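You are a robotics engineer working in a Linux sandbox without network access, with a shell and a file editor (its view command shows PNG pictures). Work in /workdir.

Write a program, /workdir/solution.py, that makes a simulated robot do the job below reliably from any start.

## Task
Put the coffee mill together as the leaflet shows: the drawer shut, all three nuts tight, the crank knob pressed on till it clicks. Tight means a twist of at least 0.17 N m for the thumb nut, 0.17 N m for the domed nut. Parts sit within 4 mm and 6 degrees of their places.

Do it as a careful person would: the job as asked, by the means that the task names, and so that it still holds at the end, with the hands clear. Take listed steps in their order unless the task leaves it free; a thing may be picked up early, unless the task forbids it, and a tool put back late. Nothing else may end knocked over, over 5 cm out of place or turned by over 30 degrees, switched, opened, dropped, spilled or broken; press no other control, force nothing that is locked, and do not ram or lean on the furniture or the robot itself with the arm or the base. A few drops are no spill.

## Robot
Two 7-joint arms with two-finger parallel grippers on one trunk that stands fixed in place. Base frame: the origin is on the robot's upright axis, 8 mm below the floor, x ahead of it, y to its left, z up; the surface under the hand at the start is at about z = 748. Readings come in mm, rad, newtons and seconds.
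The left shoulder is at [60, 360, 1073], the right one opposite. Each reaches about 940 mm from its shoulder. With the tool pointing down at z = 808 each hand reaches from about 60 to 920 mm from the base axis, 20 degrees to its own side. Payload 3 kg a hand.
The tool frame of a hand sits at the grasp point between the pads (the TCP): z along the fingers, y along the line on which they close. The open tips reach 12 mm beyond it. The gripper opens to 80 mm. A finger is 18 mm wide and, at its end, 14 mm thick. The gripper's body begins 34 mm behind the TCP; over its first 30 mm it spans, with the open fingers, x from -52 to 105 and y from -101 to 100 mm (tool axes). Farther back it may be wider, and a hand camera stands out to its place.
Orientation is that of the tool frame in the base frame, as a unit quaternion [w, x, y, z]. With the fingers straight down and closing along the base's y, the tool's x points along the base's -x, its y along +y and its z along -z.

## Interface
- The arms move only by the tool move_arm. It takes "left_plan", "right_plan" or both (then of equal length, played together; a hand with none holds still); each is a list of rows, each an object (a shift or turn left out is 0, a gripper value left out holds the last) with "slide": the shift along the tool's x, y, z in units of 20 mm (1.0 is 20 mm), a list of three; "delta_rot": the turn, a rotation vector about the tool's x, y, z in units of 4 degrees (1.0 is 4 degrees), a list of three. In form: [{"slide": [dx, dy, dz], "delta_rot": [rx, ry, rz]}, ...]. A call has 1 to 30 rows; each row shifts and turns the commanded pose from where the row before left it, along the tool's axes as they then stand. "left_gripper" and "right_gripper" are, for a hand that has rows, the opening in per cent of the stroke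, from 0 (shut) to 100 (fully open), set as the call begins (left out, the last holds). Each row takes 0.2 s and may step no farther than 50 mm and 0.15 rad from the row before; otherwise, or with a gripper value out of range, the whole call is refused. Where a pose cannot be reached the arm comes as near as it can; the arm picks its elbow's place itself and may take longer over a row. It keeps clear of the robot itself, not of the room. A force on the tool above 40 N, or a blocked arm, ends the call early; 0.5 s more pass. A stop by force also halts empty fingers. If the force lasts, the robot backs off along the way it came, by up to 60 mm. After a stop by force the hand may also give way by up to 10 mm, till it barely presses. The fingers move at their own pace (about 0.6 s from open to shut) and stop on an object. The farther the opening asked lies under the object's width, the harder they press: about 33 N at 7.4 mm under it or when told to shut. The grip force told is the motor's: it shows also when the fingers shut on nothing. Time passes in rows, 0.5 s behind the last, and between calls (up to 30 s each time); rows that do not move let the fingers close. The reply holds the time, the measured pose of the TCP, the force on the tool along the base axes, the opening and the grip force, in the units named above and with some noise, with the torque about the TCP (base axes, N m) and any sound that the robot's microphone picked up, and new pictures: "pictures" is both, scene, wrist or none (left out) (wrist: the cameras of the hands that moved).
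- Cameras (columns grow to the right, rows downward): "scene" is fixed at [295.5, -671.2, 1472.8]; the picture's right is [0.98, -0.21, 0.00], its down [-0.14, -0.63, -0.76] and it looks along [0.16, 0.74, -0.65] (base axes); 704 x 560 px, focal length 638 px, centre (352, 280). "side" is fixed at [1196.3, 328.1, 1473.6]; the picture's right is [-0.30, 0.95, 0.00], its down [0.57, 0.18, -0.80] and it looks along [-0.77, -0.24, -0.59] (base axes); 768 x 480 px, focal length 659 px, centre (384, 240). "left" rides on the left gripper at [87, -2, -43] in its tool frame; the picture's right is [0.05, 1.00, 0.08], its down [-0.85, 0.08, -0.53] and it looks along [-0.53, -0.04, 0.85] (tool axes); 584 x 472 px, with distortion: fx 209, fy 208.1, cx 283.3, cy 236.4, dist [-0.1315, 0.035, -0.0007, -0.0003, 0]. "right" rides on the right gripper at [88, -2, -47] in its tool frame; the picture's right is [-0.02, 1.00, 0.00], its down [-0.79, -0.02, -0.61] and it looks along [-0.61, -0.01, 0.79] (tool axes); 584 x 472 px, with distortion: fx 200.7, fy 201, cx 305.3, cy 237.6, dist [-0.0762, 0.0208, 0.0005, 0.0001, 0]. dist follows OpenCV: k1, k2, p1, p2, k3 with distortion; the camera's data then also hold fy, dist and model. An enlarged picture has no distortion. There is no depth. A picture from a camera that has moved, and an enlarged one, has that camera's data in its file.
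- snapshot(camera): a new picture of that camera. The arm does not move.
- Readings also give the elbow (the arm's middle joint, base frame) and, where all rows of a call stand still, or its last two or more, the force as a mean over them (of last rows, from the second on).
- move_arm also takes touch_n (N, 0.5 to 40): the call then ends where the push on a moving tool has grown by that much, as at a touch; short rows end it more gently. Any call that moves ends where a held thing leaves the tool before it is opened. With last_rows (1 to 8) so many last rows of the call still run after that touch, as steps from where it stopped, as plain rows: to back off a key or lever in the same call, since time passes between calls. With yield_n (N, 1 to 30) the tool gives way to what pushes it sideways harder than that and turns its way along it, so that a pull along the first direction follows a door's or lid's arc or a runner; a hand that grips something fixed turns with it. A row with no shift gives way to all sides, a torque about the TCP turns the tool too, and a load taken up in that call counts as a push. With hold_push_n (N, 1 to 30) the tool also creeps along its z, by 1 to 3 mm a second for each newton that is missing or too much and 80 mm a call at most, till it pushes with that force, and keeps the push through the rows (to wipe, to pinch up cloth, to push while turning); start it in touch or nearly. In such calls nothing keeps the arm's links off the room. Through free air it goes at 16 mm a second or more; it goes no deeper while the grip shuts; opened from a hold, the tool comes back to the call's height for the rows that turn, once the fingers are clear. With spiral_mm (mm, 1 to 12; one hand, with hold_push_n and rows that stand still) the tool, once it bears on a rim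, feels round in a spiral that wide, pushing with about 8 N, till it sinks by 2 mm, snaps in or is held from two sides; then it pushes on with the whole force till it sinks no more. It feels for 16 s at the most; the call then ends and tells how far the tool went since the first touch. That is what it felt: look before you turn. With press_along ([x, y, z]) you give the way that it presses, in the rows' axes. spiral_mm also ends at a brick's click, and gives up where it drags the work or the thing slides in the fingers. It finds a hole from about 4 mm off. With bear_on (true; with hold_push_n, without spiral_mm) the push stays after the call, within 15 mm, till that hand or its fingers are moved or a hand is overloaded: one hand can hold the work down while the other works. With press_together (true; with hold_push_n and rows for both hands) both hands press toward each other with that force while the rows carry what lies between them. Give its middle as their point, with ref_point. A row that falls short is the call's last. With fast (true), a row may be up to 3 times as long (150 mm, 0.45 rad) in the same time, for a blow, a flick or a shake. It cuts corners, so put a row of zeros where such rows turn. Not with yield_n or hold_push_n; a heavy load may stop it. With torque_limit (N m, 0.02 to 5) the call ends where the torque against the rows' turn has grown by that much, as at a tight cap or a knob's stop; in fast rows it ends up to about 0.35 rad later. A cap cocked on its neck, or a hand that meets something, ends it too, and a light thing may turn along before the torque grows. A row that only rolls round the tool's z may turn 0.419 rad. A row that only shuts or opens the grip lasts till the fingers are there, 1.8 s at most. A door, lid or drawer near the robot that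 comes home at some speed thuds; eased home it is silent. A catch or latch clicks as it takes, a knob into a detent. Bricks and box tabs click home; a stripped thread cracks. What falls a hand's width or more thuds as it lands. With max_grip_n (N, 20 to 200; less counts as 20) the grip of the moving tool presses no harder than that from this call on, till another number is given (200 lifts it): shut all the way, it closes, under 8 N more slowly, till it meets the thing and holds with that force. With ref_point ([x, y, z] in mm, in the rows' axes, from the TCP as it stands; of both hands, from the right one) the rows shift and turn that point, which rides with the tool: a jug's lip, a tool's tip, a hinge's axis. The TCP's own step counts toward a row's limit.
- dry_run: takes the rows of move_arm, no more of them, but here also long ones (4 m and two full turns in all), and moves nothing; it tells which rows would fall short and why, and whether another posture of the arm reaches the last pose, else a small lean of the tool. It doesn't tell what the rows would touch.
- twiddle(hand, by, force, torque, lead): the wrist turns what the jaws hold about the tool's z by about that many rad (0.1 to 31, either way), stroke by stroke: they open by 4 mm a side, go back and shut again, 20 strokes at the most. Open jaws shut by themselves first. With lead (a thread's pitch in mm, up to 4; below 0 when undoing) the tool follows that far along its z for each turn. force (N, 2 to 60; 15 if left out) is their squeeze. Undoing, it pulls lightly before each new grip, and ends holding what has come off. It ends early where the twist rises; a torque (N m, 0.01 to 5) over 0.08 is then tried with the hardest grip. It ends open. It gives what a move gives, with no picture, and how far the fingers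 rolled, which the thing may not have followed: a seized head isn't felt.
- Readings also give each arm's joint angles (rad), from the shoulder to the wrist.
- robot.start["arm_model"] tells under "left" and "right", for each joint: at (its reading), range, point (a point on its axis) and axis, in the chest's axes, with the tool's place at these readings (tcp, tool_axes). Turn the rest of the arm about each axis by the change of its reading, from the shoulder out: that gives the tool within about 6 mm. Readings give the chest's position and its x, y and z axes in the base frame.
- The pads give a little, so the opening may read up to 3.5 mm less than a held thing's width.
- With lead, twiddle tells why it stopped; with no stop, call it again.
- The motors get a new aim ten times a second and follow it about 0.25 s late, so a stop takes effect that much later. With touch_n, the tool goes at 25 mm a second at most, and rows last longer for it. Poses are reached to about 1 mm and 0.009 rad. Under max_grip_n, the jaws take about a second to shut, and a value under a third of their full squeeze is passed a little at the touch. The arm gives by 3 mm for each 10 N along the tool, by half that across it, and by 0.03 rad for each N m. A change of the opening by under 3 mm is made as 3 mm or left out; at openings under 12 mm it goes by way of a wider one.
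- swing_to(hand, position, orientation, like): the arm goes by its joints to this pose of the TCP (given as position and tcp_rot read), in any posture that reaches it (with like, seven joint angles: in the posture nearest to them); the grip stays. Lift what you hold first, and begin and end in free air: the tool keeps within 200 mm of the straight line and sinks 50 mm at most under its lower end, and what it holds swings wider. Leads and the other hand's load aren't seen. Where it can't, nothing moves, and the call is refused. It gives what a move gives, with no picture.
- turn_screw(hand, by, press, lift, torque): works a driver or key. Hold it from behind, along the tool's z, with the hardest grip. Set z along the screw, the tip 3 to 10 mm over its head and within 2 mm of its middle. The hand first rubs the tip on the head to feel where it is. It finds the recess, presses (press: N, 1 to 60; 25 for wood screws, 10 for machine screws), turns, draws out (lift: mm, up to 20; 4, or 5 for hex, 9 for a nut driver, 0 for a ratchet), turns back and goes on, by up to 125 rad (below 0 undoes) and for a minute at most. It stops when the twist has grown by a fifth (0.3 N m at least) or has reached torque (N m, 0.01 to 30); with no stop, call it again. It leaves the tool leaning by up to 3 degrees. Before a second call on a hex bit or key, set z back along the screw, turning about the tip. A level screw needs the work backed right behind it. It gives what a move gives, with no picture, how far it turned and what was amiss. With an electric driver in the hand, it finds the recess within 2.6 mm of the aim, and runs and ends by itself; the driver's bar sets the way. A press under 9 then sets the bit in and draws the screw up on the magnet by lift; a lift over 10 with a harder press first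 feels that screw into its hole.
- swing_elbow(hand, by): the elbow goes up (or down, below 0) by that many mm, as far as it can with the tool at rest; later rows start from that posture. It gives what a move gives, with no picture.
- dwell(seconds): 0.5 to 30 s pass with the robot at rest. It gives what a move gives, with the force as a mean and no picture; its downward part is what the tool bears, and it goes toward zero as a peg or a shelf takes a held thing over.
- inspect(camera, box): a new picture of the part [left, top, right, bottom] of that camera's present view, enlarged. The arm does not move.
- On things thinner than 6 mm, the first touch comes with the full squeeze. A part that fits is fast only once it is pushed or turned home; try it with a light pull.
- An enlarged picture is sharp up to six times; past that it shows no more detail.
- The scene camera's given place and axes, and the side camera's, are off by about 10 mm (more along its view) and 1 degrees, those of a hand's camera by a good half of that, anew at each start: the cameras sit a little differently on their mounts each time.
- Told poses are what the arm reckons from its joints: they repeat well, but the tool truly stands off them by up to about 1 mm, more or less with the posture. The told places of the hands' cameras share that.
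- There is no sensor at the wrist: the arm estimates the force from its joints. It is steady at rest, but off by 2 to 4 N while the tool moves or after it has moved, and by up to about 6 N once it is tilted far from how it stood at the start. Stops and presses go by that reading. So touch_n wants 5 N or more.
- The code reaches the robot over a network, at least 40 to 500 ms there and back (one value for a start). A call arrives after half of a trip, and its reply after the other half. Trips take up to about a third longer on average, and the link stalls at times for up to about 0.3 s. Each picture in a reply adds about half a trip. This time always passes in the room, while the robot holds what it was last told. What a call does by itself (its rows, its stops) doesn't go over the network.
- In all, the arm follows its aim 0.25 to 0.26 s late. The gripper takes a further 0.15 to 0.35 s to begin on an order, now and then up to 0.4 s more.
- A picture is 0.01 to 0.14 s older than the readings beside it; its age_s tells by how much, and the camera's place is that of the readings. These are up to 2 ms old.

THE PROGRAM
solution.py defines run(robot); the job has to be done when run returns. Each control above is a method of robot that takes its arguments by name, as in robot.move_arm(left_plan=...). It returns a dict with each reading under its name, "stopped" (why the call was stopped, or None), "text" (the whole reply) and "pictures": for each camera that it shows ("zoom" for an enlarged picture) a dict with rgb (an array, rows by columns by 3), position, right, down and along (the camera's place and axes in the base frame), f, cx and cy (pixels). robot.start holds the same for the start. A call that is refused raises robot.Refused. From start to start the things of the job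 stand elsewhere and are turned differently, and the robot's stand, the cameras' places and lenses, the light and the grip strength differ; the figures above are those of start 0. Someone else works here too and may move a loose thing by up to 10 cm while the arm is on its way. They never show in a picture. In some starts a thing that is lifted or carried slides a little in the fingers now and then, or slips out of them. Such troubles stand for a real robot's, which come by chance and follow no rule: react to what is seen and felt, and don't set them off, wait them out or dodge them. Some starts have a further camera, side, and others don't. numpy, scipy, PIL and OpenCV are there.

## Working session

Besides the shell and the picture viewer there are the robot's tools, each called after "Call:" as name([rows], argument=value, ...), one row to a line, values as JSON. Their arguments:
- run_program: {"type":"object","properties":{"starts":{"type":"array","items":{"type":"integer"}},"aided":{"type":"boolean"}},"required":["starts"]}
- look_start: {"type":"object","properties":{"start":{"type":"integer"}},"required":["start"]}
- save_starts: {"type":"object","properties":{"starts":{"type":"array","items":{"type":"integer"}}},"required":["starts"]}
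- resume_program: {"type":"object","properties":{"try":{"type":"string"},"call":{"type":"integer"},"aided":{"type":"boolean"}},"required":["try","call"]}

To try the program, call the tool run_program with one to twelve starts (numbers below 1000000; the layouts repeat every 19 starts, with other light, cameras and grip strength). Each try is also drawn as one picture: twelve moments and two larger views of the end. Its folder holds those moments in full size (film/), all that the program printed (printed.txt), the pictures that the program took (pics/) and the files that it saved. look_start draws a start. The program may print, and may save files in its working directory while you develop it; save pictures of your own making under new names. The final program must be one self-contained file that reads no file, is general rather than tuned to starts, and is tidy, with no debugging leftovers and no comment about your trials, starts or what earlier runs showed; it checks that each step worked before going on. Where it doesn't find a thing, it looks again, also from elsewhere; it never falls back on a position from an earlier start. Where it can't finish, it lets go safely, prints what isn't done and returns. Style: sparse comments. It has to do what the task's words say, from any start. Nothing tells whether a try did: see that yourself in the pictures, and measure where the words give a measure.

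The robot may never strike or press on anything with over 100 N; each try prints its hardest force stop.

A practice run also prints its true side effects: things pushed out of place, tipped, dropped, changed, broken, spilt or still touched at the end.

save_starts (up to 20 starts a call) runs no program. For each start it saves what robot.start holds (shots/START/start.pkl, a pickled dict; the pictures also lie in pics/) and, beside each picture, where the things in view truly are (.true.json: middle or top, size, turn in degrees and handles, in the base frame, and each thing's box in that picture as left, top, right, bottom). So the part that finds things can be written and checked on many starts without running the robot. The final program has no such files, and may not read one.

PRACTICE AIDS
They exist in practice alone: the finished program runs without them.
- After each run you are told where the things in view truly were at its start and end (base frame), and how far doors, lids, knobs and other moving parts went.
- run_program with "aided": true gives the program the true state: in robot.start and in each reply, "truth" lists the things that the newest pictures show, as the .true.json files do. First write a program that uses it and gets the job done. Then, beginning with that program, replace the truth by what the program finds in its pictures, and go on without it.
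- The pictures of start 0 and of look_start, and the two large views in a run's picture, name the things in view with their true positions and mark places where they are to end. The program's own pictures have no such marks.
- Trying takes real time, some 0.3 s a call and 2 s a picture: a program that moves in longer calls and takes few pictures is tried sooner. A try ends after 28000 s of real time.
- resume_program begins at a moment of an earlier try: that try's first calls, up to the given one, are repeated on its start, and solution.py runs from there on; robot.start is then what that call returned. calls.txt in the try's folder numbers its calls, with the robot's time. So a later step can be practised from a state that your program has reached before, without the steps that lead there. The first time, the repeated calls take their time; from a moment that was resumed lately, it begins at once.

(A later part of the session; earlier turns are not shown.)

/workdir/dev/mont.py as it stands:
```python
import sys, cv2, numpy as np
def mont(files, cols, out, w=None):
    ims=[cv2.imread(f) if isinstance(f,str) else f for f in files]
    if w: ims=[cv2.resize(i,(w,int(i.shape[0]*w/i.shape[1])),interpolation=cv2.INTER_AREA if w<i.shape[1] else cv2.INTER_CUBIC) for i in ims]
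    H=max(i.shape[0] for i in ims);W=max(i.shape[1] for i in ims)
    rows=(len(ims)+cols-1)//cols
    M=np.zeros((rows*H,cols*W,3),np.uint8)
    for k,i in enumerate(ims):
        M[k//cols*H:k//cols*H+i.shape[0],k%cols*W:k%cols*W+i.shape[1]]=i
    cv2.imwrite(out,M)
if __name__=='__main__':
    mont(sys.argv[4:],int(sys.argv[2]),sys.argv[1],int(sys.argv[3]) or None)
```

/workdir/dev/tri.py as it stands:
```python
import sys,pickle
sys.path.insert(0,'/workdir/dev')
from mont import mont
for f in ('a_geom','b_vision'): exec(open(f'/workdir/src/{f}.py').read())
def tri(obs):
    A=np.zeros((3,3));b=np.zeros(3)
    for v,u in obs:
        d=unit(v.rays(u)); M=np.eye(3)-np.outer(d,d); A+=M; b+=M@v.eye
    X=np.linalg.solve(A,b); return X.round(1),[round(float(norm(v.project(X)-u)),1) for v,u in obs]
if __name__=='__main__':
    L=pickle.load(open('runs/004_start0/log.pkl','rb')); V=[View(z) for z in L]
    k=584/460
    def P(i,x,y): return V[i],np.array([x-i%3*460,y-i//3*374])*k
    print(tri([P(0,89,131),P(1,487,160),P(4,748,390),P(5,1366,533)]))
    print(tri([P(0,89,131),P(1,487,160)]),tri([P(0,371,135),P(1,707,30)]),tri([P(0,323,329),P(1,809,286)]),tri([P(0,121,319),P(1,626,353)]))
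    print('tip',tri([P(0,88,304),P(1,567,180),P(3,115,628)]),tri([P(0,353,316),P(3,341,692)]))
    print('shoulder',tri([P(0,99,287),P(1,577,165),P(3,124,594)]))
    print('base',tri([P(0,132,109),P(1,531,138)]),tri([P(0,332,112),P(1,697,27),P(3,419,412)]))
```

```bash
cd /workdir && cat dev/lay.py; cat dev/shape.py | head -60; ls shots/0 shots/0/pics; python3 -c "
import json
t=json.load(open('shots/1/pics/000_scene.true.json'));print(json.dumps(t)[:900])"
```

```text
from tri import *
import json,glob
ims=[]
for s in range(19):
    T={}
    for f in glob.glob(f'/workdir/shots/{s}/pics/*.true.json'):
        for t in json.load(open(f))['things']: T[(t['name'],tuple(t['centre']))]=t
    st=pickle.load(open(f'/workdir/shots/{s}/start.pkl','rb')); v=View(st['pictures']['scene'])
    k=0.36; X,Y=np.meshgrid(1000-np.arange(300)/k,750-np.arange(440)/k,indexing='ij')
    im=sample(v.rgb,v.project(np.stack([X,Y,0*X+745],-1)))[...,::-1].copy()
    for t in T.values():
        M=shift(*t['centre'])@turn(EZ,t['yaw']); a,b,_=np.array(t['size'])/2
        px=lambda P:np.c_[(750-P[:,1])*k,(1000-P[:,0])*k].astype(np.int32)
        cv2.polylines(im,[px(apply(M,oblong(-a,a,-b,b,0)))],True,(255,0,0) if t['name']!='burr spindle' else (255,255,255))
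        if t['name']=='mill case': cv2.polylines(im,[px(apply(M,oblong(-48,48,-195,-b,0)))],True,(0,0,255))
    cv2.putText(im,str(s),(5,20),0,.7,(0,255,255),2); ims.append(im)
mont(ims,4,'v/b.png')
from tri import *
def draw(view,solids,others=(),gam=0.6,k=1,flip=True):
    im=(255*(view.rgb[...,::-1]/255.)**gam).astype(np.uint8)
    if k!=1: im=cv2.resize(im,None,fx=k,fy=k,interpolation=cv2.INTER_CUBIC)
    cols=[(255,0,0),(0,200,0),(255,0,255),(0,0,255)]
    for i,(m,T) in enumerate(solids):
        P,_=outline(m,T,view,[s for j,s in enumerate(solids) if j!=i]+list(others),spacing=4,most=3000)
        for u in (view.project(apply(T,P))+0.5)*k-0.5: cv2.circle(im,tuple((u*16).round().astype(int)),9,cols[i%4],-1,cv2.LINE_AA,4)
    return np.ascontiguousarray(im[::-1,::-1]) if flip else im
def shapefit(build,par,T,views,sides,mounts,reaches,free=None,mprior=None,vprior=0.5,pprior=(3,3,1,.01,.01,3),sprior=3,others=lambda v:(),fprior=1e-5):
    names=[n for n in par if free is None or n in free]; ns=len(names); nv=len(views)
    x=np.zeros(6+18+ns+3*nv)
    mp=[1e-4]*6 if mprior is None else list(mprior)
    prior=np.r_[pprior,mp,[fprior]*3,mp,[fprior]*3,[sprior]*ns,[vprior]*3*nv]
    f0=[(v.f,v.centre) for v in views]
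    def state(x):
        p=dict(par); 
        for n,d in zip(names,x[24:24+ns]): p[n]=par[n]+d
        M={s:mounts[s]@nudge(np.eye(4),x[6+9*i:12+9*i]) for i,s in enumerate(('left','right'))}
        for i,(v,s) in enumerate(zip(views,sides)):
            v.T=pose(x[24+ns+3*i:27+ns+3*i])@v.told@M[s]; j=12+9*(s=='right')
            v.f=f0[i][0]*(1+x[j]/100); v.centre=f0[i][1]+x[j+1:j+3]
        return p,nudge(T,x[:6]),M
    cache={}
    def mesh(p):
        k=tuple(p.values())
        if k not in cache: cache[k]=build(**p)
        return cache[k]
    for reach in reaches:
        p,Tn,M=state(x); m=mesh(p)
        ms=[Match(m,Tn,v,others(v),reach) for v in views]
        def place(x):
            p,Tn,M=state(x); V=mesh(p).V
            return [a.across(a.view.project(apply(Tn,V[a.source[0][:,0]]*(1-a.source[1])+V[a.source[0][:,1]]*a.source[1]))) for a in ms]
        x=settle(ms,place,x,prior,[reach/2,reach/3.5])
    q=[round(float(a.pull(b,1.0)[1].mean()),2) for a,b in zip(ms,place(x))]
    p,Tn,M=state(x)
    print({k:round(float(v),2) for k,v in p.items()}); print('pose',Tn[:3,3].round(2),round(yaw_of(Tn),2),round(angle(Tn[:3,2],EZ),2),'q',q)
    print('viewoff',x[24+ns:].reshape(-1,3).round(1).tolist())
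    if mprior is not None: print('mount',x[6:24].reshape(2,9).round(2))
    return p,Tn,M
def case(ba,bb,bh,wa,wb,ta,tb,t0,t1,hr,sx,sr,sz,tr,tz,oa,oz,la,l0,l1):
    m=block(-ba,ba,-bb,bb,0,bh)+holed_plate(ta,tb,hr,t0,t1)
    face=lambda a,z0,z1,y:np.array([[a,y,z1],[a,y,z0],[-a,y,z0],[-a,y,z1]],float)
    m+=loft([face(oa,bh+.02,oz,wb-9),face(oa,bh+.02,oz,-wb),face(wa,bh+.01,t0,-wb),face(wa,bh+.01,t0,wb)])
    m+=block(-la,la,-wb-.1,-wb,l0,l1)
    for x in (-sx,sx): m+=lathe((sr,t1),(sr,sz),(tr,sz),(tr,tz-1.5),(tr-1,tz),n=20).moved(shift(x))
    return m
L4=pickle.load(open('/workdir/runs/004_start0/log.pkl','rb')); L5=pickle.load(open('/workdir/runs/005_start0/log.pkl','rb'))
if __name__=='__main__':
    Z=L4[:9]+L5[4:12]+L5[13:17]; V=[View(z) for z in Z]; S=[z['side'] for z in Z]
    par=dict(ba=74.5,bb=67,bh=10,wa=65,wb=57.5,ta=71,tb=63,t0=80,t1=90,hr=23,sx=59,sr=5,sz=143,tr=3,tz=162,oa=40,oz=50,la=22,l0=58,l1=72)
    T=shift(518,129,747.7)@turn(EZ,-87); M={'left':np.eye(4),'right':np.eye(4)}
    p,T,M=shapefit(case,par,T,V[:17],S[:17],M,[30,20,12,8],free=['ta','tb','t1','hr','sx'],mprior=[5,5,5,.6,.6,.6],vprior=0.05)
    p,T,M=shapefit(case,p,T,V,S,M,[14,10,8,5,4,3,3],mprior=[5,5,5,.6,.6,.6],vprior=0.2,fprior=1)
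    print({s:(m[:3,3].round(2),np.degrees(rotvec(m)).round(2)) for s,m in M.items()})
    pickle.dump((p,T,M),open('dev/case0.pkl','wb'))
    mont([draw(V[i],[(case(**p),T)]) for i in (2,3,8,16,17,19)],3,'v/a.png')
shots/0:
pics
start.pkl

shots/0/pics:
000_left.json
000_left.png
000_left.true.json
000_right.json
000_right.png
000_right.true.json
000_scene.json
000_scene.png
000_scene.true.json
000_side.json
000_side.png
000_side.true.json
{"time_s": 0.0, "things": [{"name": "mill case", "centre": [610.0, 125.0, 822.0], "size": [144.0, 129.0, 157.0], "yaw": -95.0, "tilt": 0, "foot_top_z": [743.0, 900.0], "box": [344, 281, 448, 389]}, {"name": "grounds drawer", "centre": [584.0, 478.0, 766.0], "size": [89.0, 126.0, 45.0], "yaw": -170.0, "tilt": 0, "foot_top_z": [743.0, 788.0], "box": [556, 268, 649, 339]}, {"name": "burr ring", "centre": [789.0, 188.0, 759.0], "size": [52.0, 52.0, 31.0], "yaw": -124.0, "tilt": 0, "foot_top_z": [743.0, 775.0], "box": [442, 423, 481, 465]}, {"name": "burr spindle", "centre": [560.0, 317.0, 811.0], "size": [30.0, 30.0, 135.0], "yaw": 86.0, "tilt": 0, "foot_top_z": [743.0, 879.0], "box": [494, 254, 518, 316]}, {"name": "bean hopper", "centre": [445.0, 126.0, 766.0], "size": [98.0, 98.0, 46.0], "yaw": -29.0, "tilt": 0, "foot_top_z": [743.0, 789.0], "box": [347, 234, 404, 285]}, {"name": "bridge 
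```

Call:
save_starts(starts=[20,21,22,23,24,25,26,27,28,29,30,31,32,33,34,35,36,37,47,51])

```text
shots/20: start.pkl, pics/000_scene.true.json, pics/000_right.true.json, pics/000_left.true.json, pics/000_side.true.json
shots/21: start.pkl, pics/000_scene.true.json, pics/000_right.true.json, pics/000_left.true.json, pics/000_side.true.json
shots/22: start.pkl, pics/000_scene.true.json, pics/000_right.true.json, pics/000_left.true.json, pics/000_side.true.json
shots/23: start.pkl, pics/000_scene.true.json, pics/000_right.true.json, pics/000_left.true.json, pics/000_side.true.json
shots/24: start.pkl, pics/000_scene.true.json, pics/000_right.true.json, pics/000_left.true.json, pics/000_side.true.json
shots/25: start.pkl, pics/000_scene.true.json, pics/000_right.true.json, pics/000_left.true.json, pics/000_side.true.json
shots/26: start.pkl, pics/000_scene.true.json, pics/000_right.true.json, pics/000_left.true.json, pics/000_side.true.json
shots/27: start.pkl, pics/000_scene.true.json, pics/000_right.true.json, pics/000_left.true.json, pics/000_side.true.json
shots/28: start.pkl, 
shots/29: start.pkl, 
shots/30: start.pkl, pics/000_scene.true.json, pics/000_right.true.json, pics/000_left.true.json, pics/000_side.true.json
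shots/31: start.pkl, pics/000_scene.true.json, pics/000_right.true.json, pics/000_left.true.json, pics/000_side.true.json
shots/32: start.pkl, pics/000_scene.true.json, pics/000_right.true.json, pics/000_left.true.json, pics/000_side.true.json
shots/33: start.pkl, pics/000_scene.true.json, pics/000_right.true.json, pics/000_left.true.json, pics/000_side.true.json
shots/34: start.pkl, pics/000_scene.true.json, pics/000_right.true.json, pics/000_left.true.json, pics/000_side.true.json
shots/35: start.pkl, pics/000_scene.true.json, pics/000_right.true.json, pics/000_left.true.json, pics/000_side.true.json
shots/36: start.pkl, pics/000_scene.true.json, pics/000_right.true.json, pics/000_left.true.json, pics/000_side.true.json
shots/37: start.pkl, pics/000_scene.true.json, pics/000_right.true.json, pics/000_left.true.json, pics/000_side.true.json
shots/47: start.pkl, 
shots/51: start.pkl, 
```

```bash
cd /workdir && cat > dev/layouts.py <<'E'
import json,glob,pickle,numpy as np,os
def things(s):
    T={}
    for f in glob.glob(f'/workdir/shots/{s}/pics/*.true.json'):
        for t in json.load(open(f))['things']: T[(t['name'],tuple(t['centre']))]=t
    return list(T.values())
if __name__=='__main__':
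  for L in range(19):
    for s in (L,L+19):
        T=things(s)
        if not T: print(s,'none'); continue
        c=[t for t in T if t['name']=='mill case']
        r=lambda t,sg: np.hypot(t['centre'][0]-60,t['centre'][1]-360*sg)
        J=[t for t in T if t['name'] not in('parts rest','spindle holder') and 'leaflet' not in t['name']]
        near=min(J,key=lambda t:min(r(t,1),r(t,-1))); far=max(J,key=lambda t:min(r(t,1),r(t,-1)))
        print(s,len(T),c and (c[0]['centre'],c[0]['yaw']),'near',near['name'],int(r(near,1)),int(r(near,-1)),'far',far['name'],int(min(r(far,1),r(far,-1))),[(t['name'],t['tilt']) for t in T if t['tilt']>2 and t['name']!='crank knob'])
E
python3 dev/layouts.py
```

```text
0 16 ([518.0, 129.0, 829.0], -87.0) near bean hopper 298 652 far half lid 694 []
19 16 ([518.0, 129.0, 829.0], -87.0) near bean hopper 298 652 far half lid 694 []
1 16 ([610.0, 125.0, 822.0], -95.0) near thumb nut 386 700 far crank arm 794 []
20 16 ([610.0, 125.0, 822.0], -95.0) near thumb nut 386 700 far crank arm 794 []
2 16 ([587.0, 279.0, 817.0], 17.0) near bean hopper 244 785 far bridge bar 652 []
21 16 ([587.0, 279.0, 817.0], 17.0) near bean hopper 244 785 far bridge bar 652 []
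3 16 ([460.0, 325.0, 813.0], -102.0) near crank arm 270 729 far spacer sleeve 744 []
22 16 ([460.0, 325.0, 813.0], -102.0) near crank arm 270 729 far spacer sleeve 744 []
4 16 ([639.0, 319.0, 833.0], 3.0) near domed nut 261 748 far setting ring 739 []
23 16 ([639.0, 319.0, 833.0], 3.0) near domed nut 261 748 far setting ring 739 []
5 16 ([557.0, 62.0, 819.0], 22.0) near half lid 768 331 far crank knob 778 []
24 16 ([557.0, 62.0, 819.0], 22.0) near half lid 768 331 far crank knob 778 []
6 16 ([712.0, 102.0, 817.0], 135.0) near grounds drawer 349 733 far domed nut 831 [('crank arm', 6)]
25 16 ([712.0, 102.0, 817.0], 135.0) near grounds drawer 349 733 far domed nut 831 [('crank arm', 6), ('spindle holder', 180)]
7 16 ([615.0, 67.0, 816.0], 161.0) near crank arm 758 294 far thumb nut 676 []
26 16 ([615.0, 68.0, 816.0], 161.0) near crank arm 757 294 far thumb nut 676 []
8 16 ([712.0, 65.0, 814.0], 97.0) near burr spindle 339 712 far half lid 856 []
27 16 ([712.0, 65.0, 814.0], 97.0) near burr spindle 339 712 far half lid 856 []
9 none
28 none
10 16 ([610.0, 307.0, 818.0], -96.0) near grounds drawer 401 659 far setting ring 801 []
29 none
11 16 ([608.0, 129.0, 822.0], -65.0) near half lid 780 393 far crank arm 799 []
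30 16 ([608.0, 129.0, 822.0], -65.0) near half lid 780 393 far crank arm 799 []
12 16 ([550.0, 185.0, 831.0], -87.0) near half lid 599 312 far setting ring 691 [('spindle holder', 180)]
31 16 ([550.0, 185.0, 831.0], -87.0) near half lid 599 312 far setting ring 691 []
13 none
32 15 ([672.0, 345.0, 823.0], -177.0) near grounds drawer 322 878 far half lid 793 []
14 16 ([628.0, 105.0, 817.0], 39.0) near burr spindle 333 703 far half lid 850 []
33 16 ([628.0, 105.0, 817.0], 39.0) near burr spindle 333 703 far half lid 850 []
15 16 ([535.0, 180.0, 818.0], -66.0) near grounds drawer 366 785 far crank arm 706 []
34 16 ([535.0, 180.0, 818.0], -66.0) near grounds drawer 366 785 far crank arm 706 []
16 16 ([620.0, 184.0, 817.0], -76.0) near thumb nut 384 650 far setting ring 767 []
35 16 ([620.0, 184.0, 817.0], -76.0) near thumb nut 384 650 far setting ring 767 [('spindle holder', 180)]
17 16 ([483.0, 63.0, 832.0], -108.0) near crank knob 700 307 far burr spindle 712 [('spindle holder', 180)]
36 16 ([483.0, 63.0, 832.0], -108.0) near crank knob 700 307 far burr spindle 712 []
18 16 ([558.0, -43.0, 823.0], -99.0) near spacer sleeve 715 293 far burr spindle 800 []
37 16 ([558.0, -43.0, 823.0], -99.0) near spacer sleeve 715 293 far burr spindle 800 []
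```

```bash
cd /workdir && cat build.py && python3 - <<'E'
import sys; sys.path.insert(0,'dev')
from layouts import *
for s in (0,2,6,8,12):
  for t in things(s):
    if t['name'] in ('parts rest','spindle holder','mill case') or 'leaf' in t['name']: print(s,t['name'],t['centre'],t['size'],t['yaw'],t['tilt'])
print({t['name'] for s in range(38) for t in things(s)})
E
python3 dev/mont.py v/a.png 3 600 shots/{0,2,6}/pics/000_scene.png shots/{0,2,6}/pics/000_side.png
```

```text
import glob,sys
final='final' in sys.argv
files=sorted(glob.glob('/workdir/src/*.py'))+[a for a in sys.argv[1:] if a.endswith('.py')]
s=''.join(open(f).read() for f in files)
if final: s=''.join(l for l in s.splitlines(True) if '#DEV' not in l)
open('/workdir/solution.py','w').write(s); compile(s,'solution.py','exec'); print(len(s.splitlines()),'lines')
0 mill case [518.0, 129.0, 829.0] [149.0, 134.0, 162.0] -87.0 0
0 parts rest [563.0, -98.0, 754.0] [131.0, 92.0, 13.0] -116.0 0
2 mill case [587.0, 279.0, 817.0] [154.0, 139.0, 168.0] 17.0 0
2 spindle holder [506.0, 453.0, 745.0] [59.0, 59.0, 24.0] -30.0 0
6 mill case [712.0, 102.0, 817.0] [155.0, 139.0, 169.0] 135.0 0
6 parts rest [579.0, -114.0, 740.0] [138.0, 98.0, 14.0] -62.0 0
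8 mill case [712.0, 65.0, 814.0] [151.0, 135.0, 164.0] 97.0 0
8 spindle holder [646.0, 207.0, 744.0] [58.0, 58.0, 23.0] -76.0 0
12 mill case [550.0, 185.0, 831.0] [150.0, 134.0, 163.0] -87.0 0
12 spindle holder [596.0, 384.0, 761.0] [58.0, 58.0, 23.0] 78.0 180
{'mill case', 'half lid', 'crank arm', 'burr ring', 'burr spindle', 'crank knob', 'grounds drawer', 'setting ring', 'parts rest', 'spindle holder', 'domed nut', 'bridge bar', 'bean hopper', 'spacer sleeve', 'thumb nut'}
```

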